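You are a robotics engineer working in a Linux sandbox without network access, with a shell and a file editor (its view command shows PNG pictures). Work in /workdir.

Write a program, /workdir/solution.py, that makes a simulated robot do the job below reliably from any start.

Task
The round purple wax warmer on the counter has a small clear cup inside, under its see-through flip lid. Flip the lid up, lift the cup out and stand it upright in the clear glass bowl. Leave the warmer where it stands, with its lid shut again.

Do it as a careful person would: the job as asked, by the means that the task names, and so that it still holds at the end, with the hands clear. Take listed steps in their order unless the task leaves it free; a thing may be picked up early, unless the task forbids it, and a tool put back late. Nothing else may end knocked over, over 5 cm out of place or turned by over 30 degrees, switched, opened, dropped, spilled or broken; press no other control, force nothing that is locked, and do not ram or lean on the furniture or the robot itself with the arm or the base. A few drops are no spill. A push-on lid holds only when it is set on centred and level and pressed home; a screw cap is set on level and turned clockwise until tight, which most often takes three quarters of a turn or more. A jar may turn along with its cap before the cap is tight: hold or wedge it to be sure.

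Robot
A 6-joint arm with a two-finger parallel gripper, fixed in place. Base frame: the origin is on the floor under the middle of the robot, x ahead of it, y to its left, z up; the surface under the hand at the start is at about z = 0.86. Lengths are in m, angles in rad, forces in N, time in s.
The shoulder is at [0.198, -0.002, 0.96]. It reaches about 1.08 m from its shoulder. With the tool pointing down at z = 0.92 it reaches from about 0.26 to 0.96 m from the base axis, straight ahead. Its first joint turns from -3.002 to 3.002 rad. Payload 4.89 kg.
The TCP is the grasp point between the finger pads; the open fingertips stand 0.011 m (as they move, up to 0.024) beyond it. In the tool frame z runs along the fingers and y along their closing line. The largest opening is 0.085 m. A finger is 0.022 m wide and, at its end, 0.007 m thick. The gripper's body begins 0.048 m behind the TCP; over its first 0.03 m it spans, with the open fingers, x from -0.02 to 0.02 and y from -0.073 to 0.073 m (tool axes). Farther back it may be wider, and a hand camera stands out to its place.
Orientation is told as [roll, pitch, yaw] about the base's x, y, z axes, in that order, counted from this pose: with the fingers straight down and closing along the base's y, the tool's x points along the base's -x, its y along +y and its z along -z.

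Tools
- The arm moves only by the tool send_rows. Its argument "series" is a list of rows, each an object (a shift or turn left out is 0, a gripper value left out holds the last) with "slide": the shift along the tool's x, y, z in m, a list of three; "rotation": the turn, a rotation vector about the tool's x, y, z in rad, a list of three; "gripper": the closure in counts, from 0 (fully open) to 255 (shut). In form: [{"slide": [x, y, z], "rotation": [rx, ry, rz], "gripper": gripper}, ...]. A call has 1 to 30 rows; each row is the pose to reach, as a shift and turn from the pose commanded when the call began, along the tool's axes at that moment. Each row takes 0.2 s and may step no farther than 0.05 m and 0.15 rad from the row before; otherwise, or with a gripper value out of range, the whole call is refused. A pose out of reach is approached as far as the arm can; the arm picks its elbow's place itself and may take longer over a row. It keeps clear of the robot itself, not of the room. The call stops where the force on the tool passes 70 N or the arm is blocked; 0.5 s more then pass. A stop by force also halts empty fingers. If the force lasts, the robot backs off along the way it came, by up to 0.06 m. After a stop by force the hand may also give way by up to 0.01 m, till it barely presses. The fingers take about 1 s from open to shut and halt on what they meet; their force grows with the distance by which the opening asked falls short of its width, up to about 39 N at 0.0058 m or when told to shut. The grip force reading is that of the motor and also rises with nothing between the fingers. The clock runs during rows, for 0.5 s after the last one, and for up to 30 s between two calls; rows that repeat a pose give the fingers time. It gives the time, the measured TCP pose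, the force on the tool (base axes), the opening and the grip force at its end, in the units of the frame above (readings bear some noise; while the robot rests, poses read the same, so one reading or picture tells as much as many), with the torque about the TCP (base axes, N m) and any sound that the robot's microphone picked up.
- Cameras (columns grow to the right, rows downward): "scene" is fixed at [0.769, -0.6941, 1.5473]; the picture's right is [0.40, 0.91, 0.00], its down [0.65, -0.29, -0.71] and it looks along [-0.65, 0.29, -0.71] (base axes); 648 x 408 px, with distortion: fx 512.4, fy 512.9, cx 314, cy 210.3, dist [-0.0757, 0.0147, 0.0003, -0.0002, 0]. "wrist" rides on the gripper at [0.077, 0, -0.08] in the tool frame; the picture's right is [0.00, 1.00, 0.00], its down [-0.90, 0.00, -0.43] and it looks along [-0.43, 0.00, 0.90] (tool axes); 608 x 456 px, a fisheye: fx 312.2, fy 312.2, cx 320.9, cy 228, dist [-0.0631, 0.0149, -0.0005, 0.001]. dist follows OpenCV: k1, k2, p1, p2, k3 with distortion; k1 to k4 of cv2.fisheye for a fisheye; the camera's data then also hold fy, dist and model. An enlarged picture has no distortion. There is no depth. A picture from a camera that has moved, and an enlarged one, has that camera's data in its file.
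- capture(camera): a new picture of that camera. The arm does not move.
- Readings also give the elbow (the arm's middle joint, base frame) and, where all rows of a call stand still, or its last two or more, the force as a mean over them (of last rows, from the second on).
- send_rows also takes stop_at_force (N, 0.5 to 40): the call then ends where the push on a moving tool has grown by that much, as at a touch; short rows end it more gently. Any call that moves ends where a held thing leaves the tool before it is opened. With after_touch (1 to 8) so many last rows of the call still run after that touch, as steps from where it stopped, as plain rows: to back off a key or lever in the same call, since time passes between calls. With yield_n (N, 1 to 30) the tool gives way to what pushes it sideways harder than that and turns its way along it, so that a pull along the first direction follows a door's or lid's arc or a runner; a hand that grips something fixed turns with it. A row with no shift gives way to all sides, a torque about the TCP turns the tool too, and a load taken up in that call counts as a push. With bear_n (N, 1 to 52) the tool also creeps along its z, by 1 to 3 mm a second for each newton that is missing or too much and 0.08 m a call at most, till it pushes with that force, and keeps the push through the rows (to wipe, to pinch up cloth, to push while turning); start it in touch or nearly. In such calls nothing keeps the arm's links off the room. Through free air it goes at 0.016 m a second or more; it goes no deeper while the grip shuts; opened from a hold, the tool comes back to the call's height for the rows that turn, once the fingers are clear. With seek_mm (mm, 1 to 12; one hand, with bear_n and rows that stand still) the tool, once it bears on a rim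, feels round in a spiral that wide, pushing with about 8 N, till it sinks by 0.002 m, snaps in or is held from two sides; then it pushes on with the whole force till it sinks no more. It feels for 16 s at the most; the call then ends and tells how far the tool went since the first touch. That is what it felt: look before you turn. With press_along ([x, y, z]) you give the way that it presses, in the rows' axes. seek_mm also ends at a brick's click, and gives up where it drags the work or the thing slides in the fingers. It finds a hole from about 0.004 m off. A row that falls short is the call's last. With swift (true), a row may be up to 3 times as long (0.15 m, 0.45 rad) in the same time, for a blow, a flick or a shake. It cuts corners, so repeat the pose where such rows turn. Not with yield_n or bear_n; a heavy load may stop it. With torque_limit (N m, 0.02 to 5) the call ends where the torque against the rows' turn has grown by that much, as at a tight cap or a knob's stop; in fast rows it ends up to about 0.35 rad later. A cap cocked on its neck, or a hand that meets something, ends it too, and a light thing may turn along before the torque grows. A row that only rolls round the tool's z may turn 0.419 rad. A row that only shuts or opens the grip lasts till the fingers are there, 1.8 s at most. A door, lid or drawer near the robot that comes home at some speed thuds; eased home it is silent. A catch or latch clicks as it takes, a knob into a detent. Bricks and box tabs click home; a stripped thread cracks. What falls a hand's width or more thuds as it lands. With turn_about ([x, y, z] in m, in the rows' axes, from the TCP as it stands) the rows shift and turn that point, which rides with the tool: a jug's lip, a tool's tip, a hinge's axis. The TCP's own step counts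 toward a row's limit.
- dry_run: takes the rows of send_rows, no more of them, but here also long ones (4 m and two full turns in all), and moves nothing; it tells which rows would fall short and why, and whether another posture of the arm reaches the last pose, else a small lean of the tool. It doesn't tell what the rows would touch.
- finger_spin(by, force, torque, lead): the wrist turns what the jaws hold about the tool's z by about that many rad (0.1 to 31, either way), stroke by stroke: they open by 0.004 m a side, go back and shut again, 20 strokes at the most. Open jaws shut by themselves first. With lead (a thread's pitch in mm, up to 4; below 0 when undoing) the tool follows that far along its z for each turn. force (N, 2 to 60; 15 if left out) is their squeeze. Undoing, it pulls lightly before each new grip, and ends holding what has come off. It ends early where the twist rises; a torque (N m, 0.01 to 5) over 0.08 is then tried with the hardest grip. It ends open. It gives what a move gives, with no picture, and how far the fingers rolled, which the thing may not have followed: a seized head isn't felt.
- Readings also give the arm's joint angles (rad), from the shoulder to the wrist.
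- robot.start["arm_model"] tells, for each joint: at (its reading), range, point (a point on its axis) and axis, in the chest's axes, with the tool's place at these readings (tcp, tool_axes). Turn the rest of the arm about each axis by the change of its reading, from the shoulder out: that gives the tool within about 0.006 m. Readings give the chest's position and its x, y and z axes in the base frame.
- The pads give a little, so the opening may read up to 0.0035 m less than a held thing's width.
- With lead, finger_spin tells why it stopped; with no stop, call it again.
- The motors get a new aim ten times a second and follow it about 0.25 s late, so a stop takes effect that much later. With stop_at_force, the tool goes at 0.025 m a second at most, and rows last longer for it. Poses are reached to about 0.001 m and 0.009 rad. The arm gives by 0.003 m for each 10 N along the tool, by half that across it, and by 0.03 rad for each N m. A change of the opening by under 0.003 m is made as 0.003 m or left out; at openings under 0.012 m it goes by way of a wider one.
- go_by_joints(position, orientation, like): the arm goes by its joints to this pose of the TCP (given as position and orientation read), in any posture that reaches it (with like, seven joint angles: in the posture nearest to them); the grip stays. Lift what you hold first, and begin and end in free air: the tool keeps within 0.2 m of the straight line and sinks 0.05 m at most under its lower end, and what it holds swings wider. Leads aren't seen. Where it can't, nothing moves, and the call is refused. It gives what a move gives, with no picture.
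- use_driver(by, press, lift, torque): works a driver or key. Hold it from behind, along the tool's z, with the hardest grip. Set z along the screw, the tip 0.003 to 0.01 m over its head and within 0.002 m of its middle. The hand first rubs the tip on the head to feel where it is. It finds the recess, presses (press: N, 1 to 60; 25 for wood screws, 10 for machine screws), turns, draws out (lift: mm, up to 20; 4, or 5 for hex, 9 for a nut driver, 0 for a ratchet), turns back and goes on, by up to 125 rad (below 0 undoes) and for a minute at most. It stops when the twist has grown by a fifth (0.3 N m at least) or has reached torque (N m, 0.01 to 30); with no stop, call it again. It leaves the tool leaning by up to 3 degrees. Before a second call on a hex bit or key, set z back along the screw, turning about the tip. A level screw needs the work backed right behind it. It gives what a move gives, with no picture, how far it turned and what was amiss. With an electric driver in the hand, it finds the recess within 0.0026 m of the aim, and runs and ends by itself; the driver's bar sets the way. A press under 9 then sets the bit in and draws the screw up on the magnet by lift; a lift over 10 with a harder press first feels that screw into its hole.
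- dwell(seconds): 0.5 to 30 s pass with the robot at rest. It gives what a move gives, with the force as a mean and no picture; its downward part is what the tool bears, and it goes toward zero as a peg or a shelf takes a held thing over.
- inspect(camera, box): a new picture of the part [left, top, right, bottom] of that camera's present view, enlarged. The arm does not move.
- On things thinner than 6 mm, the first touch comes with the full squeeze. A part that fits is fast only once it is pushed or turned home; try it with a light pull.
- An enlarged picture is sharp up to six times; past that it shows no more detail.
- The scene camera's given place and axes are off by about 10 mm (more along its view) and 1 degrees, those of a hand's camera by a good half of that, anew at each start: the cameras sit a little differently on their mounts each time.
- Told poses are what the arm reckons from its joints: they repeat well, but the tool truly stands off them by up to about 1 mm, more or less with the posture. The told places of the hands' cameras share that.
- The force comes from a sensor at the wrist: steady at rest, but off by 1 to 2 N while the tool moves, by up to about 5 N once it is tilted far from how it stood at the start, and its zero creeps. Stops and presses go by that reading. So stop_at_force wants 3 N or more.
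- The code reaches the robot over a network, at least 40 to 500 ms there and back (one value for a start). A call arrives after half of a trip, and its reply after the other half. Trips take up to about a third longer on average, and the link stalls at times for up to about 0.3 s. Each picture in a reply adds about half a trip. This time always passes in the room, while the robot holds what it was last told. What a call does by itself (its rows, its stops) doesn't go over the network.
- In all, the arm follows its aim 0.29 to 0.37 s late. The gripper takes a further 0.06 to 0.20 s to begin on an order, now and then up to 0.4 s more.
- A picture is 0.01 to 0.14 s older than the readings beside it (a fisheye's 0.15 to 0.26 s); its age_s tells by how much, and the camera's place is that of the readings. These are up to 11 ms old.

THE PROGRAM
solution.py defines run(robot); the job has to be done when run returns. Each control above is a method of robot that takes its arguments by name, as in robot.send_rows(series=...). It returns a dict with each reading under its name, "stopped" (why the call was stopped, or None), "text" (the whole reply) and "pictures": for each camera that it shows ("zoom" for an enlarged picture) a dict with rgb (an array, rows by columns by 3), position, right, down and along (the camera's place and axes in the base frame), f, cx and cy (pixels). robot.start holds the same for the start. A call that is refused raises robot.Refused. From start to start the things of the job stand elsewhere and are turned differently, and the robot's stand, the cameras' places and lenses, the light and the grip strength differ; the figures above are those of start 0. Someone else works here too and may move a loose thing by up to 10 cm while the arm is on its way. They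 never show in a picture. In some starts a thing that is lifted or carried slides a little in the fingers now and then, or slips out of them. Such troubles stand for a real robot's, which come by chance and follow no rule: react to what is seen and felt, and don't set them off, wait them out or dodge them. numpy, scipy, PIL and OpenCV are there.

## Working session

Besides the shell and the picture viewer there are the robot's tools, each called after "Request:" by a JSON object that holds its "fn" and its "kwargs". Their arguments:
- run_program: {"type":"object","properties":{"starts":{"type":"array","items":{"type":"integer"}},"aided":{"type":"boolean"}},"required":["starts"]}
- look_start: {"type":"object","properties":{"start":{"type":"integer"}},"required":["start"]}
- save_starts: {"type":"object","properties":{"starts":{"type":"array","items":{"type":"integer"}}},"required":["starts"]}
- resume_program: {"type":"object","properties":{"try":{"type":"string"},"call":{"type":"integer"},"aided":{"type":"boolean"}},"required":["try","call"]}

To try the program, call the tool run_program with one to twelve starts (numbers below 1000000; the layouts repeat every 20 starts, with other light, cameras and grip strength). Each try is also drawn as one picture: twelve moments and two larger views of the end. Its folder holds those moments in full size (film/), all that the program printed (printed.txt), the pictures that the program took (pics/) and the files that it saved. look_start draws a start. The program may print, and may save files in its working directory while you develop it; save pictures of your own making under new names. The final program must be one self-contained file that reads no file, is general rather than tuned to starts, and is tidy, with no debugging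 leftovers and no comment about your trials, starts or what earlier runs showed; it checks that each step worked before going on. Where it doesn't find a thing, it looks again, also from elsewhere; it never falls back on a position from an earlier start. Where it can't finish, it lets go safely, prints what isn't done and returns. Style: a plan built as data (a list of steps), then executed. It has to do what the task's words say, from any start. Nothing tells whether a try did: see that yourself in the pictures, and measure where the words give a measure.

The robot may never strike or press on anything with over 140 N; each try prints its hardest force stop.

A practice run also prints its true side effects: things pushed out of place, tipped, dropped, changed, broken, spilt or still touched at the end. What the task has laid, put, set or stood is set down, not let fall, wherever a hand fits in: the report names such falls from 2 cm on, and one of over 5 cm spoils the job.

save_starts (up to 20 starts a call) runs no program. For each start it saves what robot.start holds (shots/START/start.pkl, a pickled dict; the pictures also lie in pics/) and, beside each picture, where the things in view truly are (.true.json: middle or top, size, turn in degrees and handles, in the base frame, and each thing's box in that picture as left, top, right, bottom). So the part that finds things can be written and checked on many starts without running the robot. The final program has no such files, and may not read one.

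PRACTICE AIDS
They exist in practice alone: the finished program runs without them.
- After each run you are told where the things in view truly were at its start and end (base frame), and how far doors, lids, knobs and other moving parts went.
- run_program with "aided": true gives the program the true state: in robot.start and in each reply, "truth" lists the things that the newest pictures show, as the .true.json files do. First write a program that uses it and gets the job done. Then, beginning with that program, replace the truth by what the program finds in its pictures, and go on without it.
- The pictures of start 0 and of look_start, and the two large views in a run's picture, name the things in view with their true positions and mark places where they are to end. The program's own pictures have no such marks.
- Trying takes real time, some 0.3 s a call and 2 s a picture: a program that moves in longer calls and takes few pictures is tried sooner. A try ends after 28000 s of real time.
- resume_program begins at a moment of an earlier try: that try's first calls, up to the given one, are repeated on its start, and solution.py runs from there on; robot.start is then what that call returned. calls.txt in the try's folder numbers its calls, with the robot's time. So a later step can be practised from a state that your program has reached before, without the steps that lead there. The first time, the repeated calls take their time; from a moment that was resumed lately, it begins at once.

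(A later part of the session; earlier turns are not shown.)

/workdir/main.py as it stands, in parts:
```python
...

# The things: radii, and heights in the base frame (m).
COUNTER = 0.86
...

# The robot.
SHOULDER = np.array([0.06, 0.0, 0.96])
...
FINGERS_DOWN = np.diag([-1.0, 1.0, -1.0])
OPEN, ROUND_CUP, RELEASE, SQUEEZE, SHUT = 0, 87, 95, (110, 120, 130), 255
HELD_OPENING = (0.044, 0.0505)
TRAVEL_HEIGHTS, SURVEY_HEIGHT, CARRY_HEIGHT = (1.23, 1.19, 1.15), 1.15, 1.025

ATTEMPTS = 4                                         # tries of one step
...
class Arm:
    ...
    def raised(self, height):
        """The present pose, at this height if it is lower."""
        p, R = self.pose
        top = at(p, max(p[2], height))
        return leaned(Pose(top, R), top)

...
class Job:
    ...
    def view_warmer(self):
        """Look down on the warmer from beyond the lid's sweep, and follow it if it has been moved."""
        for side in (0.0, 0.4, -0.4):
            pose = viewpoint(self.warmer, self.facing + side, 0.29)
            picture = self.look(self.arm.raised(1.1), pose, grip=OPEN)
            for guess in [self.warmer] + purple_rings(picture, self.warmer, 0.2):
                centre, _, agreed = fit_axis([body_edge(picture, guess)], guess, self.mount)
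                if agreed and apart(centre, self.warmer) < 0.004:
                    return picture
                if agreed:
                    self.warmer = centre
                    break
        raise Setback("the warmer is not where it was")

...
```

Request:
{"fn": "run_program", "kwargs": {"starts": [18,54543,65664,76785,87806,98927,110048,221169,332290,443311,554432,665553]}}

```text
start 18: the program ran to its end; ended at 97 s after 49 calls; force stops 0; side effects: none; picture: runs/026_start18/film.png
truly, at the start (base frame, m): dose cup middle [0.42, -0.67, 0.934], turned 0.0 degrees; glass blending bowl middle [0.228, -0.398, 0.885], turned -128.0 degrees; wax warmer lid middle [0.42, -0.669, 0.973], turned to -0.0 degrees (shut 0.0, open 105.0); wax puck middle [0.419, -0.448, 0.871], turned -173.0 degrees; wax puck middle [0.454, -0.487, 0.871], turned -173.0 degrees; wax puck dish middle [0.425, -0.47, 0.867], turned -173.0 degrees; wax puck middle [0.403, -0.495, 0.871], turned -173.0 degrees; towel warmer door middle [0.759, -0.518, 1.019], turned to 0.0 degrees (shut 0.0, open 110.0); wax warmer dial middle [0.42, -0.569, 0.888], turned to 0.0 degrees (shut 0.0, open 140.0)
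truly, at the end (base frame, m): dose cup middle [0.229, -0.397, 0.885], turned 14.0 degrees; glass blending bowl middle [0.228, -0.398, 0.885], turned -128.0 degrees; wax warmer lid middle [0.42, -0.669, 0.973], turned to -0.0 degrees (shut 0.0, open 105.0); wax warmer plug middle [0.41, -0.861, 1.03], turned -180.0 degrees; towel warmer plug middle [0.48, -0.861, 1.03], turned -180.0 degrees; facial steamer plug middle [0.34, -0.861, 1.03], turned -180.0 degrees; wax warmer middle [0.42, -0.664, 0.912], turned -180.0 degrees; wax warmer dial middle [0.42, -0.569, 0.888], turned to 0.0 degrees (shut 0.0, open 140.0); wax warmer cord middle [0.413, -0.822, 0.906]; bath oil jar middle [0.277, -0.931, 1.238], turned 174.0 degrees; towel warmer cord middle [0.531, -0.825, 0.894]; wax puck middle [0.403, -0.495, 0.871], turned -173.0 degrees; wax puck middle [0.454, -0.487, 0.871], turned -173.0 degrees; facial steamer middle [0.185, -0.69, 0.977], turned -180.0 degrees; facial steamer cord middle [0.281, -0.824, 0.887]; wax puck dish middle [0.425, -0.47, 0.867], turned -173.0 degrees
truly, parts that move: wax warmer lid turns from 0 (shut) to 105 (open) degrees: -0 at the start, -0 to 102 on the way, -0 at the end; towel warmer door turns from 0 (shut) to 110 (open) degrees: 0 at the start, 0 to 0 on the way, 0 at the end; wax warmer dial turns from 0 (shut) to 140 (open) degrees: 0 at the start, 0 to 0 on the way, 0 at the end; facial steamer switch turns from 0 (shut) to 44 (open) degrees: -0 at the start, -0 to -0 on the way, -0 at the end; top left counter drawer slides from 0 (shut) to 359 (open) mm: 0 at the start, 0 to 0 on the way, 0 at the end
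Done: the cup stands in the bowl and the warmer's lid is shut.
openings [0.0461, 0.0468] mount z 0.0054 t 96.3 warmer [ 0.419  -0.6704] facing 89

start 54543: the program ran to its end; ended at 88 s after 49 calls; force stops 0; side effects: none; picture: runs/026_start54543/film.png
truly, at the start (base frame, m): dose cup middle [0.47, -0.77, 0.934], turned 0.0 degrees; glass blending bowl middle [0.293, -0.519, 0.885], turned 157.0 degrees; wax warmer lid middle [0.47, -0.769, 0.973], turned to -0.0 degrees (shut 0.0, open 105.0); tumbler middle [0.13, -0.54, 0.908], turned 180.0 degrees; facial steamer switch middle [0.24, -0.711, 0.886], turned to -0.0 degrees (shut 0.0, open 44.0); wax puck middle [0.469, -0.548, 0.871], turned -173.0 degrees; wax puck middle [0.453, -0.595, 0.871], turned -173.0 degrees; wax puck dish middle [0.475, -0.57, 0.867], turned -173.0 degrees; makeup sponge middle [0.01, -0.52, 0.882]; wax warmer dial middle [0.47, -0.669, 0.888], turned to 0.0 degrees (shut 0.0, open 140.0); wax puck middle [0.504, -0.587, 0.871], turned -173.0 degrees; facial steamer middle [0.235, -0.79, 0.977], turned -180.0 degrees; makeup sponge middle [-0.04, -0.52, 0.882]; wax warmer middle [0.47, -0.764, 0.912], turned -180.0 degrees; brush drying rack middle [-0.01, -0.7, 0.932], turned 180.0 degrees
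truly, at the end (base frame, m): dose cup middle [0.295, -0.518, 0.885], turned 3.0 degrees; glass blending bowl middle [0.293, -0.519, 0.885], turned 157.0 degrees; wax warmer lid middle [0.47, -0.769, 0.973], turned to -0.0 degrees (shut 0.0, open 105.0); wax warmer plug middle [0.46, -0.961, 1.03], turned -180.0 degrees; wax warmer middle [0.47, -0.764, 0.912], turned -180.0 degrees; facial steamer plug middle [0.39, -0.961, 1.03], turned -180.0 degrees; towel warmer plug middle [0.53, -0.961, 1.03], turned -180.0 degrees; wax warmer dial middle [0.47, -0.669, 0.888], turned to 0.0 degrees (shut 0.0, open 140.0); wax warmer cord middle [0.463, -0.922, 0.906]; wax puck middle [0.453, -0.595, 0.871], turned -173.0 degrees; wax puck middle [0.504, -0.587, 0.871], turned -173.0 degrees; bath oil jar middle [0.327, -1.031, 1.238], turned 174.0 degrees; wax puck dish middle [0.475, -0.57, 0.867], turned -173.0 degrees; facial steamer middle [0.235, -0.79, 0.977], turned -180.0 degrees; wax puck middle [0.469, -0.548, 0.871], turned -173.0 degrees; facial steamer switch middle [0.24, -0.711, 0.886], turned to -0.0 degrees (shut 0.0, open 44.0)
truly, parts that move: wax warmer lid turns from 0 (shut) to 105 (open) degrees: -0 at the start, -0 to 103.1 on the way, -0 at the end; facial steamer switch turns from 0 (shut) to 44 (open) degrees: -0 at the start, -0 to -0 on the way, -0 at the end; wax warmer dial turns from 0 (shut) to 140 (open) degrees: 0 at the start, 0 to 0 on the way, 0 at the end; towel warmer door turns from 0 (shut) to 110 (open) degrees: 0 at the start, 0 to 0 on the way, 0 at the end; top left counter drawer slides from 0 (shut) to 359 (open) mm: 0 at the start, 0 to 0 on the way, 0 at the end
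Done: the cup stands in the bowl and the warmer's lid is shut.
openings [0.0473] mount z 0.0048 t 87.7 warmer [ 0.4696 -0.7713] facing 90

start 65664: the program ran to its end; ended at 96 s after 49 calls; force stops 0; side effects: none; picture: runs/026_start65664/film.png
truly, at the start (base frame, m): dose cup middle [0.42, -0.72, 0.934], turned 0.0 degrees; glass blending bowl middle [0.228, -0.496, 0.885], turned 150.0 degrees; wax warmer lid middle [0.42, -0.719, 0.973], turned to -0.0 degrees (shut 0.0, open 105.0); wax puck middle [0.419, -0.498, 0.871], turned -173.0 degrees; wax puck middle [0.454, -0.537, 0.871], turned -173.0 degrees; wax puck dish middle [0.425, -0.52, 0.867], turned -173.0 degrees; wax puck middle [0.403, -0.545, 0.871], turned -173.0 degrees; towel warmer door middle [0.759, -0.568, 1.019], turned to 0.0 degrees (shut 0.0, open 110.0); wax warmer dial middle [0.42, -0.619, 0.888], turned to 0.0 degrees (shut 0.0, open 140.0)
truly, at the end (base frame, m): dose cup middle [0.226, -0.495, 0.885], turned -5.0 degrees; glass blending bowl middle [0.228, -0.496, 0.885], turned 150.0 degrees; wax warmer lid middle [0.42, -0.719, 0.973], turned to -0.0 degrees (shut 0.0, open 105.0); wax warmer plug middle [0.41, -0.911, 1.03], turned -180.0 degrees; towel warmer plug middle [0.48, -0.911, 1.03], turned -180.0 degrees; facial steamer plug middle [0.34, -0.911, 1.03], turned -180.0 degrees; wax warmer middle [0.42, -0.714, 0.912], turned -180.0 degrees; bath oil jar middle [0.455, -0.955, 1.238], turned 177.0 degrees; bath oil jar lid middle [0.455, -0.955, 1.273], turned 177.0 degrees; wax warmer dial middle [0.42, -0.619, 0.888], turned to 0.0 degrees (shut 0.0, open 140.0); wax warmer cord middle [0.413, -0.872, 0.906]; bath oil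 jar middle [0.277, -0.981, 1.238], turned 174.0 degrees; bath oil jar lid middle [0.277, -0.981, 1.273], turned 174.0 degrees; wax puck middle [0.403, -0.545, 0.871], turned -173.0 degrees; towel warmer cord middle [0.531, -0.875, 0.894]; wax puck middle [0.454, -0.537, 0.871], turned -173.0 degrees
truly, parts that move: wax warmer lid turns from 0 (shut) to 105 (open) degrees: -0 at the start, -0 to 101.5 on the way, -0 at the end; towel warmer door turns from 0 (shut) to 110 (open) degrees: 0 at the start, 0 to 0 on the way, 0 at the end; wax warmer dial turns from 0 (shut) to 140 (open) degrees: 0 at the start, 0 to 0 on the way, 0 at the end; facial steamer switch turns from 0 (shut) to 44 (open) degrees: -0 at the start, -0 to -0 on the way, -0 at the end; top left counter drawer slides from 0 (shut) to 359 (open) mm: 0 at the start, 0 to 0 on the way, 0 at the end
Done: the cup stands in the bowl and the warmer's lid is shut.
openings [0.0473] mount z -0.005 t 95.8 warmer [ 0.4181 -0.7186] facing 90

start 76785: the program ran to its end; ended at 88 s after 49 calls; force stops 0; side effects: none; picture: runs/026_start76785/film.png
truly, at the start (base frame, m): dose cup middle [0.47, -0.72, 0.934], turned 0.0 degrees; glass blending bowl middle [0.31, -0.486, 0.885], turned 62.0 degrees; wax warmer lid middle [0.47, -0.719, 0.973], turned to -0.0 degrees (shut 0.0, open 105.0); wax puck middle [0.469, -0.498, 0.871], turned -173.0 degrees; wax puck middle [0.453, -0.545, 0.871], turned -173.0 degrees; tumbler middle [0.13, -0.49, 0.908], turned 180.0 degrees; wax puck dish middle [0.475, -0.52, 0.867], turned -173.0 degrees; wax puck middle [0.504, -0.537, 0.871], turned -173.0 degrees; wax warmer dial middle [0.47, -0.619, 0.888], turned to 0.0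 degrees (shut 0.0, open 140.0); facial steamer switch middle [0.24, -0.661, 0.886], turned to -0.0 degrees (shut 0.0, open 44.0); wax warmer middle [0.47, -0.714, 0.912], turned -180.0 degrees; facial steamer middle [0.235, -0.74, 0.977], turned -180.0 degrees; makeup sponge middle [0.01, -0.47, 0.882]
truly, at the end (base frame, m): dose cup middle [0.309, -0.486, 0.885], turned 16.0 degrees; glass blending bowl middle [0.31, -0.486, 0.885], turned 62.0 degrees; wax warmer lid middle [0.47, -0.719, 0.973], turned to -0.0 degrees (shut 0.0, open 105.0); wax warmer plug middle [0.46, -0.911, 1.03], turned -180.0 degrees; towel warmer plug middle [0.53, -0.911, 1.03], turned -180.0 degrees; facial steamer plug middle [0.39, -0.911, 1.03], turned -180.0 degrees; wax warmer middle [0.47, -0.714, 0.912], turned -180.0 degrees; wax warmer dial middle [0.47, -0.619, 0.888], turned to 0.0 degrees (shut 0.0, open 140.0); wax warmer cord middle [0.463, -0.872, 0.906]; wax puck middle [0.453, -0.545, 0.871], turned -173.0 degrees; wax puck middle [0.504, -0.537, 0.871], turned -173.0 degrees; towel warmer cord middle [0.581, -0.875, 0.894]; facial steamer middle [0.235, -0.74, 0.977], turned -180.0 degrees; wax puck dish middle [0.475, -0.52, 0.867], turned -173.0 degrees; wax puck middle [0.469, -0.498, 0.871], turned -173.0 degrees; facial steamer cord middle [0.331, -0.874, 0.887]
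truly, parts that move: wax warmer lid turns from 0 (shut) to 105 (open) degrees: -0 at the start, -0 to 102.2 on the way, -0 at the end; wax warmer dial turns from 0 (shut) to 140 (open) degrees: 0 at the start, 0 to 0 on the way, 0 at the end; facial steamer switch turns from 0 (shut) to 44 (open) degrees: -0 at the start, -0 to -0 on the way, -0 at the end; towel warmer door turns from 0 (shut) to 110 (open) degrees: 0 at the start, 0 to 0 on the way, 0 at the end; top left counter drawer slides from 0 (shut) to 359 (open) mm: 0 at the start, 0 to 0 on the way, 0 at the end
Done: the cup stands in the bowl and the warmer's lid is shut.
openings [0.0472] mount z -0.0012 t 87.5 warmer [ 0.4709 -0.7196] facing 89

start 87806: the program ran to its end; ended at 96 s after 49 calls; force stops 0; side effects: none; picture: runs/026_start87806/film.png
truly, at the start (base frame, m): dose cup middle [0.47, -0.72, 0.934], turned 0.0 degrees; glass blending bowl middle [0.272, -0.472, 0.885], turned 176.0 degrees; wax warmer lid middle [0.47, -0.719, 0.973], turned to -0.0 degrees (shut 0.0, open 105.0); wax puck middle [0.469, -0.498, 0.871], turned -173.0 degrees; wax puck dish middle [0.475, -0.52, 0.867], turned -173.0 degrees; wax puck middle [0.453, -0.545, 0.871], turned -173.0 degrees; wax puck middle [0.504, -0.537, 0.871], turned -173.0 degrees; tumbler middle [0.13, -0.49, 0.908], turned 180.0 degrees; wax warmer dial middle [0.47, -0.619, 0.888], turned to 0.0 degrees (shut 0.0, open 140.0); facial steamer switch middle [0.24, -0.661, 0.886], turned to -0.0 degrees (shut 0.0, open 44.0); makeup sponge middle [0.01, -0.47, 0.882]
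truly, at the end (base frame, m): dose cup middle [0.273, -0.47, 0.885], turned 0.0 degrees; glass blending bowl middle [0.272, -0.472, 0.885], turned 176.0 degrees; wax warmer lid middle [0.47, -0.719, 0.973], turned to -0.0 degrees (shut 0.0, open 105.0); wax warmer plug middle [0.46, -0.911, 1.03], turned -180.0 degrees; towel warmer plug middle [0.53, -0.911, 1.03], turned -180.0 degrees; facial steamer plug middle [0.39, -0.911, 1.03], turned -180.0 degrees; wax warmer middle [0.47, -0.714, 0.912], turned -180.0 degrees; bath oil jar middle [0.505, -0.955, 1.238], turned 177.0 degrees; wax warmer dial middle [0.47, -0.619, 0.888], turned to 0.0 degrees (shut 0.0, open 140.0); wax warmer cord middle [0.463, -0.872, 0.906]; wax puck middle [0.453, -0.545, 0.871], turned -173.0 degrees; wax puck middle [0.504, -0.537, 0.871], turned -173.0 degrees; towel warmer cord middle [0.581, -0.875, 0.894]; facial steamer middle [0.235, -0.74, 0.977], turned -180.0 degrees; wax puck dish middle [0.475, -0.52, 0.867], turned -173.0 degrees; wax puck middle [0.469, -0.498, 0.871], turned -173.0 degrees
truly, parts that move: wax warmer lid turns from 0 (shut) to 105 (open) degrees: -0 at the start, -0 to 102.4 on the way, -0 at the end; wax warmer dial turns from 0 (shut) to 140 (open) degrees: 0 at the start, 0 to 0 on the way, 0 at the end; facial steamer switch turns from 0 (shut) to 44 (open) degrees: -0 at the start, -0 to -0 on the way, -0 at the end; towel warmer door turns from 0 (shut) to 110 (open) degrees: 0 at the start, 0 to 0 on the way, 0 at the end; top left counter drawer slides from 0 (shut) to 359 (open) mm: 0 at the start, 0 to 0 on the way, 0 at the end
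Done: the cup stands in the bowl and the warmer's lid is shut.
openings [0.0473] mount z -0.0056 t 95.1 warmer [ 0.4708 -0.7195] facing 90

start 98927: the program ran to its end; ended at 93 s after 49 calls; force stops 0; side effects: none; picture: runs/026_start98927/film.png
truly, at the start (base frame, m): dose cup middle [0.42, -0.72, 0.934], turned 0.0 degrees; glass blending bowl middle [0.219, -0.531, 0.885], turned -62.0 degrees; wax warmer lid middle [0.42, -0.719, 0.973], turned to -0.0 degrees (shut 0.0, open 105.0); brush drying rack middle [-0.06, -0.65, 0.932], turned 180.0 degrees; hair dryer middle [-0.308, -0.65, 0.978], turned 180.0 degrees; hair dryer cord middle [-0.293, -0.835, 0.874]; nail polish bottle middle [-0.001, -0.972, 1.218], turned 179.0 degrees; hair dryer switch middle [-0.32, -0.623, 0.974], turned to -0.0 degrees (shut 0.0, open 44.0); facial steamer middle [0.185, -0.74, 0.977], turned -180.0 degrees; nail polish cap middle [-0.001, -0.972, 1.253], turned 179.0 degrees; hair dryer stand middle [-0.32, -0.65, 0.897], turned 180.0 degrees; facial steamer switch middle [0.19, -0.661, 0.886], turned to -0.0 degrees (shut 0.0, open 44.0); nail polish bottle middle [0.125, -0.975, 1.218], turned 179.0 degrees; makeup sponge middle [-0.09, -0.47, 0.882]; makeup sponge middle [-0.04, -0.47, 0.882]; powder brush middle [-0.22, -0.48, 0.867], turned -90.0 degrees
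truly, at the end (base frame, m): dose cup middle [0.22, -0.53, 0.885], turned 8.0 degrees; glass blending bowl middle [0.219, -0.531, 0.885], turned -62.0 degrees; wax warmer lid middle [0.42, -0.719, 0.973], turned to -0.0 degrees (shut 0.0, open 105.0); wax warmer plug middle [0.41, -0.911, 1.03], turned -180.0 degrees; towel warmer plug middle [0.48, -0.911, 1.03], turned -180.0 degrees; facial steamer plug middle [0.34, -0.911, 1.03], turned -180.0 degrees; wax warmer middle [0.42, -0.714, 0.912], turned -180.0 degrees; wax warmer dial middle [0.42, -0.619, 0.888], turned to 0.0 degrees (shut 0.0, open 140.0); wax warmer cord middle [0.413, -0.872, 0.906]; wax puck middle [0.403, -0.545, 0.871], turned -173.0 degrees; wax puck middle [0.454, -0.537, 0.871], turned -173.0 degrees; towel warmer cord middle [0.531, -0.875, 0.894]; facial steamer middle [0.185, -0.74, 0.977], turned -180.0 degrees; wax puck dish middle [0.425, -0.52, 0.867], turned -173.0 degrees; facial steamer cord middle [0.281, -0.874, 0.887]; wax puck middle [0.419, -0.498, 0.871], turned -173.0 degrees
truly, parts that move: wax warmer lid turns from 0 (shut) to 105 (open) degrees: -0 at the start, -0 to 102.5 on the way, -0 at the end; hair dryer switch turns from 0 (shut) to 44 (open) degrees: -0 at the start, -0 to -0 on the way, -0 at the end; facial steamer switch turns from 0 (shut) to 44 (open) degrees: -0 at the start, -0 to -0 on the way, -0 at the end; wax warmer dial turns from 0 (shut) to 140 (open) degrees: 0 at the start, 0 to 0 on the way, 0 at the end; towel warmer door turns from 0 (shut) to 110 (open) degrees: 0 at the start, 0 to 0 on the way, 0 at the end
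Done: the cup stands in the bowl and the warmer's lid is shut.
openings [0.0472] mount z -0.018 t 92.5 warmer [ 0.4207 -0.7208] facing 90

start 110048: the program ran to its end; ended at 86 s after 49 calls; force stops 0; side effects: none; picture: runs/026_start110048/film.png
truly, at the start (base frame, m): dose cup middle [0.42, -0.67, 0.934], turned 0.0 degrees; glass blending bowl middle [0.287, -0.464, 0.885], turned -177.0 degrees; wax warmer lid middle [0.42, -0.669, 0.973], turned to -0.0 degrees (shut 0.0, open 105.0); facial steamer switch middle [0.19, -0.611, 0.886], turned to -0.0 degrees (shut 0.0, open 44.0); facial steamer middle [0.185, -0.69, 0.977], turned -180.0 degrees; tumbler middle [0.08, -0.44, 0.908], turned 180.0 degrees; brush drying rack middle [-0.06, -0.6, 0.932], turned 180.0 degrees; wax warmer dial middle [0.42, -0.569, 0.888], turned to 0.0 degrees (shut 0.0, open 140.0); wax puck middle [0.403, -0.495, 0.871], turned -173.0 degrees; wax warmer middle [0.42, -0.664, 0.912], turned -180.0 degrees; makeup sponge middle [-0.04, -0.42, 0.882]; facial steamer plug middle [0.34, -0.861, 1.03], turned -180.0 degrees; wax puck middle [0.419, -0.448, 0.871], turned -173.0 degrees; wax puck dish middle [0.425, -0.47, 0.867], turned -173.0 degrees; facial steamer cord middle [0.281, -0.824, 0.887]; wax puck middle [0.454, -0.487, 0.871], turned -173.0 degrees
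truly, at the end (base frame, m): dose cup middle [0.288, -0.463, 0.885], turned 0.0 degrees; glass blending bowl middle [0.287, -0.464, 0.885], turned -177.0 degrees; wax warmer lid middle [0.42, -0.669, 0.973], turned to -0.0 degrees (shut 0.0, open 105.0); wax warmer plug middle [0.41, -0.861, 1.03], turned -180.0 degrees; towel warmer plug middle [0.48, -0.861, 1.03], turned -180.0 degrees; facial steamer plug middle [0.34, -0.861, 1.03], turned -180.0 degrees; wax warmer middle [0.42, -0.664, 0.912], turned -180.0 degrees; wax warmer dial middle [0.42, -0.569, 0.888], turned to 0.0 degrees (shut 0.0, open 140.0); wax warmer cord middle [0.413, -0.822, 0.906]; towel warmer cord middle [0.531, -0.825, 0.894]; wax puck middle [0.403, -0.495, 0.871], turned -173.0 degrees; wax puck middle [0.454, -0.487, 0.871], turned -173.0 degrees; facial steamer cord middle [0.281, -0.824, 0.887]; facial steamer middle [0.185, -0.69, 0.977], turned -180.0 degrees; wax puck dish middle [0.425, -0.47, 0.867], turned -173.0 degrees; wax puck middle [0.419, -0.448, 0.871], turned -173.0 degrees
truly, parts that move: wax warmer lid turns from 0 (shut) to 105 (open) degrees: -0 at the start, -0 to 102.3 on the way, -0 at the end; facial steamer switch turns from 0 (shut) to 44 (open) degrees: -0 at the start, -0 to -0 on the way, -0 at the end; wax warmer dial turns from 0 (shut) to 140 (open) degrees: 0 at the start, 0 to 0 on the way, 0 at the end; towel warmer door turns from 0 (shut) to 110 (open) degrees: 0 at the start, 0 to 0 on the way, 0 at the end
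Done: the cup stands in the bowl and the warmer's lid is shut.
openings [0.0476] mount z -0.0052 t 86.1 warmer [ 0.4206 -0.671 ] facing 90

start 221169: the program ran to its end; ended at 88 s after 49 calls; force stops 0; side effects: none; picture: runs/026_start221169/film.png
truly, at the start (base frame, m): dose cup middle [0.42, -0.72, 0.934], turned 0.0 degrees; glass blending bowl middle [0.204, -0.578, 0.885], turned -107.0 degrees; wax warmer lid middle [0.42, -0.719, 0.973], turned to -0.0 degrees (shut 0.0, open 105.0); wax puck middle [0.419, -0.498, 0.871], turned -173.0 degrees; wax puck dish middle [0.425, -0.52, 0.867], turned -173.0 degrees; wax puck middle [0.454, -0.537, 0.871], turned -173.0 degrees; wax puck middle [0.403, -0.545, 0.871], turned -173.0 degrees; wax warmer dial middle [0.42, -0.619, 0.888], turned to 0.0 degrees (shut 0.0, open 140.0)
truly, at the end (base frame, m): dose cup middle [0.204, -0.578, 0.885], turned 1.0 degrees; glass blending bowl middle [0.204, -0.578, 0.885], turned -107.0 degrees; wax warmer lid middle [0.42, -0.719, 0.973], turned to -0.0 degrees (shut 0.0, open 105.0); wax warmer plug middle [0.41, -0.911, 1.03], turned -180.0 degrees; towel warmer plug middle [0.48, -0.911, 1.03], turned -180.0 degrees; facial steamer plug middle [0.34, -0.911, 1.03], turned -180.0 degrees; wax warmer middle [0.42, -0.714, 0.912], turned -180.0 degrees; wax warmer dial middle [0.42, -0.619, 0.888], turned to 0.0 degrees (shut 0.0, open 140.0); wax warmer cord middle [0.413, -0.872, 0.906]; wax puck middle [0.403, -0.545, 0.871], turned -173.0 degrees; wax puck middle [0.454, -0.537, 0.871], turned -173.0 degrees; towel warmer cord middle [0.531, -0.875, 0.894]; facial steamer middle [0.185, -0.74, 0.977], turned -180.0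 degrees; wax puck dish middle [0.425, -0.52, 0.867], turned -173.0 degrees; facial steamer cord middle [0.281, -0.874, 0.887]; wax puck middle [0.419, -0.498, 0.871], turned -173.0 degrees
truly, parts that move: wax warmer lid turns from 0 (shut) to 105 (open) degrees: -0 at the start, -0 to 102.9 on the way, -0 at the end; wax warmer dial turns from 0 (shut) to 140 (open) degrees: 0 at the start, 0 to 0 on the way, 0 at the end; facial steamer switch turns from 0 (shut) to 44 (open) degrees: -0 at the start, -0 to -0 on the way, -0 at the end; towel warmer door turns from 0 (shut) to 110 (open) degrees: 0 at the start, 0 to 0 on the way, 0 at the end
Done: the cup stands in the bowl and the warmer's lid is shut.
openings [0.0476] mount z 0.0075 t 88.2 warmer [ 0.4196 -0.7215] facing 90

start 332290: the program ran to its end; ended at 99 s after 49 calls; force stops 0; side effects: none; picture: runs/026_start332290/film.png
truly, at the start (base frame, m): dose cup middle [0.37, -0.67, 0.934], turned 0.0 degrees; glass blending bowl middle [0.147, -0.484, 0.885], turned 81.0 degrees; wax warmer lid middle [0.37, -0.669, 0.973], turned to -0.0 degrees (shut 0.0, open 105.0); wax puck middle [0.353, -0.495, 0.871], turned -173.0 degrees; wax puck middle [0.369, -0.448, 0.871], turned -173.0 degrees; wax puck dish middle [0.375, -0.47, 0.867], turned -173.0 degrees; wax warmer dial middle [0.37, -0.569, 0.888], turned to 0.0 degrees (shut 0.0, open 140.0); tumbler middle [0.03, -0.44, 0.908], turned 180.0 degrees; wax puck middle [0.404, -0.487, 0.871], turned -173.0 degrees; facial steamer switch middle [0.14, -0.611, 0.886], turned to -0.0 degrees (shut 0.0, open 44.0); wax warmer middle [0.37, -0.664, 0.912], turned -180.0 degrees; facial steamer middle [0.135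, -0.69, 0.977], turned -180.0 degrees; makeup sponge middle [-0.09, -0.42, 0.882]; facial steamer plug middle [0.29, -0.861, 1.03], turned -180.0 degrees; brush drying rack middle [-0.11, -0.6, 0.932], turned 180.0 degrees; wax warmer plug middle [0.36, -0.861, 1.03], turned -180.0 degrees
truly, at the end (base frame, m): dose cup middle [0.143, -0.483, 0.885], turned 0.0 degrees; glass blending bowl middle [0.147, -0.484, 0.885], turned 81.0 degrees; wax warmer lid middle [0.37, -0.669, 0.973], turned to -0.0 degrees (shut 0.0, open 105.0); wax warmer plug middle [0.36, -0.861, 1.03], turned -180.0 degrees; towel warmer plug middle [0.43, -0.861, 1.03], turned -180.0 degrees; facial steamer plug middle [0.29, -0.861, 1.03], turned -180.0 degrees; wax warmer middle [0.37, -0.664, 0.912], turned -180.0 degrees; wax warmer dial middle [0.37, -0.569, 0.888], turned to 0.0 degrees (shut 0.0, open 140.0); wax warmer cord middle [0.363, -0.822, 0.906]; bath oil jar middle [0.227, -0.931, 1.238], turned 174.0 degrees; bath oil jar lid middle [0.227, -0.931, 1.273], turned 174.0 degrees; towel warmer cord middle [0.481, -0.825, 0.894]; wax puck middle [0.353, -0.495, 0.871], turned -173.0 degrees; wax puck middle [0.404, -0.487, 0.871], turned -173.0 degrees; facial steamer cord middle [0.231, -0.824, 0.887]; facial steamer middle [0.135, -0.69, 0.977], turned -180.0 degrees
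truly, parts that move: wax warmer lid turns from 0 (shut) to 105 (open) degrees: -0 at the start, -0 to 102.3 on the way, -0 at the end; wax warmer dial turns from 0 (shut) to 140 (open) degrees: 0 at the start, 0 to 0 on the way, 0 at the end; facial steamer switch turns from 0 (shut) to 44 (open) degrees: -0 at the start, -0 to -0 on the way, -0 at the end; towel warmer door turns from 0 (shut) to 110 (open) degrees: 0 at the start, 0 to 0 on the way, 0 at the end
Done: the cup stands in the bowl and the warmer's lid is shut.
openings [0.0471] mount z -0.0023 t 98.8 warmer [ 0.3694 -0.6703] facing 90

start 443311: the program ran to its end; ended at 91 s after 49 calls; force stops 0; side effects: none; picture: runs/026_start443311/film.png
truly, at the start (base frame, m): dose cup middle [0.42, -0.72, 0.934], turned 0.0 degrees; glass blending bowl middle [0.234, -0.457, 0.885], turned -65.0 degrees; wax warmer lid middle [0.42, -0.719, 0.973], turned to -0.0 degrees (shut 0.0, open 105.0); tumbler middle [0.08, -0.49, 0.908], turned 180.0 degrees; makeup sponge middle [-0.04, -0.47, 0.882]; makeup sponge middle [-0.09, -0.47, 0.882]; brush drying rack middle [-0.06, -0.65, 0.932], turned 180.0 degrees; facial steamer switch middle [0.19, -0.661, 0.886], turned to -0.0 degrees (shut 0.0, open 44.0); facial steamer middle [0.185, -0.74, 0.977], turned -180.0 degrees; powder brush middle [-0.22, -0.48, 0.867], turned -90.0 degrees; foundation brush middle [-0.22, -0.44, 0.866], turned -90.0 degrees; hair dryer middle [-0.308, -0.65, 0.978], turned 180.0 degrees; wax puck middle [0.403, -0.545, 0.871], turned -173.0 degrees
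truly, at the end (base frame, m): dose cup middle [0.234, -0.456, 0.885], turned 1.0 degrees; glass blending bowl middle [0.234, -0.457, 0.885], turned -65.0 degrees; wax warmer lid middle [0.42, -0.719, 0.973], turned to -0.0 degrees (shut 0.0, open 105.0); wax warmer plug middle [0.41, -0.911, 1.03], turned -180.0 degrees; towel warmer plug middle [0.48, -0.911, 1.03], turned -180.0 degrees; facial steamer plug middle [0.34, -0.911, 1.03], turned -180.0 degrees; wax warmer middle [0.42, -0.714, 0.912], turned -180.0 degrees; wax warmer dial middle [0.42, -0.619, 0.888], turned to 0.0 degrees (shut 0.0, open 140.0); wax warmer cord middle [0.413, -0.872, 0.906]; bath oil jar middle [0.277, -0.981, 1.238], turned 174.0 degrees; wax puck middle [0.403, -0.545, 0.871], turned -173.0 degrees; wax puck middle [0.454, -0.537, 0.871], turned -173.0 degrees; towel warmer cord middle [0.531, -0.875, 0.894]; facial steamer middle [0.185, -0.74, 0.977], turned -180.0 degrees; facial steamer cord middle [0.281, -0.874, 0.887]; wax puck dish middle [0.425, -0.52, 0.867], turned -173.0 degrees
truly, parts that move: wax warmer lid turns from 0 (shut) to 105 (open) degrees: -0 at the start, -0 to 102.3 on the way, -0 at the end; facial steamer switch turns from 0 (shut) to 44 (open) degrees: -0 at the start, -0 to -0 on the way, -0 at the end; wax warmer dial turns from 0 (shut) to 140 (open) degrees: 0 at the start, 0 to 0 on the way, 0 at the end; towel warmer door turns from 0 (shut) to 110 (open) degrees: 0 at the start, 0 to 0 on the way, 0 at the end; top left counter drawer slides from 0 (shut) to 359 (open) mm: 0 at the start, 0 to 0 on the way, 0 at the end
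Done: the cup stands in the bowl and the warmer's lid is shut.
openings [0.0477] mount z 0.0006 t 90.6 warmer [ 0.4192 -0.7213] facing 90

start 554432: the program ran to its end; ended at 92 s after 49 calls; force stops 0; side effects: none; picture: runs/026_start554432/film.png
truly, at the start (base frame, m): dose cup middle [0.42, -0.72, 0.934], turned 0.0 degrees; glass blending bowl middle [0.261, -0.449, 0.885], turned -36.0 degrees; wax warmer lid middle [0.42, -0.719, 0.973], turned to -0.0 degrees (shut 0.0, open 105.0); wax puck middle [0.403, -0.545, 0.871], turned -173.0 degrees; wax puck middle [0.419, -0.498, 0.871], turned -173.0 degrees; wax puck dish middle [0.425, -0.52, 0.867], turned -173.0 degrees; wax warmer dial middle [0.42, -0.619, 0.888], turned to 0.0 degrees (shut 0.0, open 140.0); wax puck middle [0.454, -0.537, 0.871], turned -173.0 degrees; facial steamer switch middle [0.19, -0.661, 0.886], turned to -0.0 degrees (shut 0.0, open 44.0); tumbler middle [0.08, -0.49, 0.908], turned 180.0 degrees; wax warmer middle [0.42, -0.714, 0.912], turned -180.0 degrees; facial steamer middle [0.185, -0.74, 0.977], turned -180.0 degrees; facial steamer plug middle [0.34, -0.911, 1.03], turned -180.0 degrees; makeup sponge middle [-0.04, -0.47, 0.882]; wax warmer plug middle [0.41, -0.911, 1.03], turned -180.0 degrees
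truly, at the end (base frame, m): dose cup middle [0.26, -0.449, 0.885], turned 0.0 degrees; glass blending bowl middle [0.261, -0.449, 0.885], turned -36.0 degrees; wax warmer lid middle [0.42, -0.719, 0.973], turned to -0.0 degrees (shut 0.0, open 105.0); wax warmer plug middle [0.41, -0.911, 1.03], turned -180.0 degrees; towel warmer plug middle [0.48, -0.911, 1.03], turned -180.0 degrees; facial steamer plug middle [0.34, -0.911, 1.03], turned -180.0 degrees; wax warmer middle [0.42, -0.714, 0.912], turned -180.0 degrees; wax warmer dial middle [0.42, -0.619, 0.888], turned to 0.0 degrees (shut 0.0, open 140.0); wax warmer cord middle [0.413, -0.872, 0.906]; wax puck middle [0.403, -0.545, 0.871], turned -173.0 degrees; towel warmer cord middle [0.531, -0.875, 0.894]; wax puck middle [0.454, -0.537, 0.871], turned -173.0 degrees; facial steamer middle [0.185, -0.74, 0.977], turned -180.0 degrees; facial steamer cord middle [0.281, -0.874, 0.887]; wax puck dish middle [0.425, -0.52, 0.867], turned -173.0 degrees; wax puck middle [0.419, -0.498, 0.871], turned -173.0 degrees
truly, parts that move: wax warmer lid turns from 0 (shut) to 105 (open) degrees: -0 at the start, -0 to 102 on the way, -0 at the end; wax warmer dial turns from 0 (shut) to 140 (open) degrees: 0 at the start, 0 to 0 on the way, 0 at the end; facial steamer switch turns from 0 (shut) to 44 (open) degrees: -0 at the start, -0 to -0 on the way, -0 at the end; towel warmer door turns from 0 (shut) to 110 (open) degrees: 0 at the start, 0 to 0 on the way, 0 at the end; top left counter drawer slides from 0 (shut) to 359 (open) mm: 0 at the start, 0 to 0 on the way, 0 at the end
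Done: the cup stands in the bowl and the warmer's lid is shut.
openings [0.0476] mount z -0.0048 t 91.9 warmer [ 0.4189 -0.7199] facing 90

start 665553: the program ran to its end; ended at 108 s after 49 calls; force stops 0; side effects: none; picture: runs/026_start665553/film.png
truly, at the start (base frame, m): dose cup middle [0.37, -0.67, 0.934], turned 0.0 degrees; glass blending bowl middle [0.177, -0.475, 0.885], turned -76.0 degrees; wax warmer lid middle [0.37, -0.669, 0.973], turned to -0.0 degrees (shut 0.0, open 105.0); tumbler middle [0.03, -0.44, 0.908], turned 180.0 degrees; facial steamer switch middle [0.14, -0.611, 0.886], turned to -0.0 degrees (shut 0.0, open 44.0); facial steamer middle [0.135, -0.69, 0.977], turned -180.0 degrees; wax puck middle [0.353, -0.495, 0.871], turned -173.0 degrees; wax warmer dial middle [0.37, -0.569, 0.888], turned to 0.0 degrees (shut 0.0, open 140.0); wax puck middle [0.369, -0.448, 0.871], turned -173.0 degrees; wax puck dish middle [0.375, -0.47, 0.867], turned -173.0 degrees; wax puck middle [0.404, -0.487, 0.871], turned -173.0 degrees; wax warmer middle [0.37, -0.664, 0.912], turned -180.0 degrees; makeup sponge middle [-0.09, -0.42, 0.882]; brush drying rack middle [-0.11, -0.6, 0.932], turned 180.0 degrees; makeup sponge middle [-0.14, -0.42, 0.882]; facial steamer plug middle [0.29, -0.861, 1.03], turned -180.0 degrees
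truly, at the end (base frame, m): dose cup middle [0.179, -0.474, 0.885], turned 6.0 degrees; glass blending bowl middle [0.177, -0.475, 0.885], turned -76.0 degrees; wax warmer lid middle [0.37, -0.669, 0.973], turned to -0.0 degrees (shut 0.0, open 105.0); wax warmer plug middle [0.36, -0.861, 1.03], turned -180.0 degrees; towel warmer plug middle [0.43, -0.861, 1.03], turned -180.0 degrees; facial steamer plug middle [0.29, -0.861, 1.03], turned -180.0 degrees; wax warmer middle [0.37, -0.664, 0.912], turned -180.0 degrees; wax warmer dial middle [0.37, -0.569, 0.888], turned to 0.0 degrees (shut 0.0, open 140.0); wax warmer cord middle [0.363, -0.822, 0.906]; bath oil jar middle [0.227, -0.931, 1.238], turned 174.0 degrees; bath oil jar lid middle [0.227, -0.931, 1.273], turned 174.0 degrees; towel warmer cord middle [0.481, -0.825, 0.894]; wax puck middle [0.353, -0.495, 0.871], turned -173.0 degrees; wax puck middle [0.404, -0.487, 0.871], turned -173.0 degrees; facial steamer cord middle [0.231, -0.824, 0.887]; facial steamer middle [0.135, -0.69, 0.977], turned -180.0 degrees
truly, parts that move: wax warmer lid turns from 0 (shut) to 105 (open) degrees: -0 at the start, -0 to 102.1 on the way, -0 at the end; facial steamer switch turns from 0 (shut) to 44 (open) degrees: -0 at the start, -0 to -0 on the way, -0 at the end; wax warmer dial turns from 0 (shut) to 140 (open) degrees: 0 at the start, 0 to 0 on the way, 0 at the end; towel warmer door turns from 0 (shut) to 110 (open) degrees: 0 at the start, 0 to 0 on the way, 0 at the end
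Done: the cup stands in the bowl and the warmer's lid is shut.
openings [0.0473] mount z 0.0065 t 107.0 warmer [ 0.3711 -0.6708] facing 90
```

```bash
cd /workdir && python - <<'E'
s=open('main.py').read()
old=s[s.index('# The things:'):s.index('# The robot.')]
new='''# The things: their radii and other sizes, and the heights of their parts (m).
COUNTER = 0.86
WARMER_TOP = COUNTER + 0.105
WARMER_OUTLINE = [(0.070, COUNTER + 0.1005), (0.077, COUNTER + 0.051)]   # circles that bound its silhouette
WELL_OUTLINE = [(0.0488, WARMER_TOP + 0.0005)]
WELL_FLOOR = COUNTER + 0.054
HINGE_BACK, HINGE_HEIGHT = 0.066, WARMER_TOP + 0.002
TAB_REACH, TAB_THICKNESS = 0.145, 0.006              # the lid's tab, from the hinge
CUP_RIM, CUP_BASE, CUP_HEIGHT = 0.0232, 0.016, 0.040
BOWL_RIM, BOWL_TOP, BOWL_FLOOR = 0.057, COUNTER + 0.051, COUNTER + 0.005

'''
s=s.replace(old,new)
s=s.replace('''OPEN, ROUND_CUP, RELEASE, SQUEEZE, SHUT = 0, 87, 95, (110, 120, 130), 255
HELD_OPENING = (0.044, 0.0505)
TRAVEL_HEIGHTS, SURVEY_HEIGHT, CARRY_HEIGHT = (1.23, 1.19, 1.15), 1.15, 1.025
''','''OPEN, ROUND_CUP, RELEASE, SQUEEZE, SHUT = 0, 87, 95, (110, 120, 130), 255   # gripper counts
HELD_OPENING = (0.044, 0.0505)                       # the opening while the cup is gripped
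TRAVEL_HEIGHTS = COUNTER + np.array([0.37, 0.33, 0.29])
SURVEY_HEIGHT, CLEAR_HEIGHT, CARRY_HEIGHT = COUNTER + 0.29, COUNTER + 0.24, COUNTER + 0.165
''')
s=s.replace('self.arm.raised(1.1)','self.arm.raised(CLEAR_HEIGHT)')
open('main.py','w').write(s)
E
awk 'length>120{print FILENAME": "FNR": "length}' main.py; python -m pyflakes main.py 2>&1 | head; sed -n 1,135p main.py
```

```text
python3.13: No module named pyflakes
"""Move the small clear cup from the purple wax warmer into the glass bowl."""
from collections import Counter, namedtuple
from contextlib import suppress

import cv2
import numpy as np
from scipy.optimize import least_squares
from scipy.spatial.transform import Rotation

UP = np.array([0.0, 0.0, 1.0])

# The things: their radii and other sizes, and the heights of their parts (m).
COUNTER = 0.86
WARMER_TOP = COUNTER + 0.105
WARMER_OUTLINE = [(0.070, COUNTER + 0.1005), (0.077, COUNTER + 0.051)]   # circles that bound its silhouette
WELL_OUTLINE = [(0.0488, WARMER_TOP + 0.0005)]
WELL_FLOOR = COUNTER + 0.054
HINGE_BACK, HINGE_HEIGHT = 0.066, WARMER_TOP + 0.002
TAB_REACH, TAB_THICKNESS = 0.145, 0.006              # the lid's tab, from the hinge
CUP_RIM, CUP_BASE, CUP_HEIGHT = 0.0232, 0.016, 0.040
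BOWL_RIM, BOWL_TOP, BOWL_FLOOR = 0.057, COUNTER + 0.051, COUNTER + 0.005

# The robot.
SHOULDER = np.array([0.06, 0.0, 0.96])
MAX_STRETCH = 0.808
CAMERA = np.array([0.077, 0.0, -0.08])               # tool frame
SIGHT = np.array([-0.30, 0.0, 0.954])                # line of sight clear of the fingers
TOE = np.array([-0.011, 0.0, 0.024])                 # the two edges of the shut fingertips
HEEL = np.array([0.011, 0.0, 0.024])
FINGER_SPAN = 0.035                                  # from the TCP to a finger's back, round the cup
FINGERS_DOWN = np.diag([-1.0, 1.0, -1.0])
OPEN, ROUND_CUP, RELEASE, SQUEEZE, SHUT = 0, 87, 95, (110, 120, 130), 255   # gripper counts
HELD_OPENING = (0.044, 0.0505)                       # the opening while the cup is gripped
TRAVEL_HEIGHTS = COUNTER + np.array([0.37, 0.33, 0.29])
SURVEY_HEIGHT, CLEAR_HEIGHT, CARRY_HEIGHT = COUNTER + 0.29, COUNTER + 0.24, COUNTER + 0.165

ATTEMPTS = 4                                         # tries of one step
EDGE_RAYS = 90

Pose = namedtuple("Pose", "p R")
Edge = namedtuple("Edge", "picture rays circles")
Step = namedtuple("Step", "name act check when retry_from", defaults=(None, None, None))


class Setback(Exception):
    """Something that a step needs, or should have brought about, is not so."""


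def require(condition, complaint):
    if not condition:
        raise Setback(complaint)


# ---------------------------------------------------------------- geometry

def flat(angle):
    """Level unit vector(s) with this heading."""
    angle = np.asarray(angle, float)
    return np.stack([np.cos(angle), np.sin(angle), 0 * angle], -1)


def around(count):
    return flat(np.linspace(0, 2 * np.pi, count, endpoint=False))


def at(point, z):
    return np.array([point[0], point[1], z])


def apart(a, b):
    return np.hypot(a[0] - b[0], a[1] - b[1])


def bearing(a, b):
    return np.arctan2(b[1] - a[1], b[0] - a[0])


def turn(rotvec):
    return Rotation.from_rotvec(rotvec).as_matrix()


def tool(heading, lean=0.0):
    """Tool axes with the camera's side toward `heading` and the wrist leaning that way."""
    return turn(UP * (heading - np.pi)) @ FINGERS_DOWN @ turn([0, -lean, 0])


def stretch(pose):
    """Distance from the shoulder to the first wrist joint."""
    wrist = pose.p - 0.242 * pose.R[:, 2] - SHOULDER
    out = flat(np.arctan2(wrist[1], wrist[0]) - np.arcsin(0.127 / np.hypot(*wrist[:2])))
    link = np.cross(pose.R[:, 2], np.cross(UP, out))
    wrist = wrist - 0.1 * link / np.linalg.norm(link)
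    return np.hypot(wrist @ out, wrist[2])


def leaned(pose, pivot):
    """The pose, tilted about `pivot` toward the robot as far as the arm's reach requires."""
    axis = np.cross(flat(bearing(SHOULDER, pose.p)), UP)
    for angle in np.arange(0, 0.8, 0.02):
        tilt = turn(axis * angle)
        tilted = Pose(pivot + tilt @ (pose.p - pivot), tilt @ pose.R)
        if stretch(tilted) < MAX_STRETCH:
            break
    return tilted


def aloft(point, R, height):
    """The highest pose over `point` that is within reach, up to `height`."""
    for z in np.arange(height, SURVEY_HEIGHT - 0.03, -0.005):
        pose = Pose(at(point, z), R)
        if stretch(pose) < MAX_STRETCH:
            return pose
    return leaned(pose, pose.p)


def routes(start, goal):
    """Ways over the tops of things: straight at first, then swerving outward to give the elbow room."""
    heading = bearing(start.p, goal.p)
    outward = np.sign(np.cross(flat(heading), start.p - SHOULDER)[2])
    for swerve in np.arange(9) * 0.1:
        way = flat(heading + outward * swerve)
        for height in TRAVEL_HEIGHTS:
            leaving = [aloft(start.p + 0.07 * k * way, start.R, height) for k in range(6 if swerve else 1)]
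            yield leaving + [aloft(goal.p, goal.R, height), goal]


def survey_pose(warmer, side=0.0):
    """A pose over the counter between the warmer and the robot, turned about the warmer by `side`."""
    heading = bearing(warmer, SHOULDER) + side
    return Pose(at(warmer + 0.22 * flat(heading), SURVEY_HEIGHT), tool(heading))


def viewpoint(target, heading, distance):
    R = tool(heading)
    return leaned(Pose(target - R @ (distance * SIGHT + CAMERA), R), target)
```

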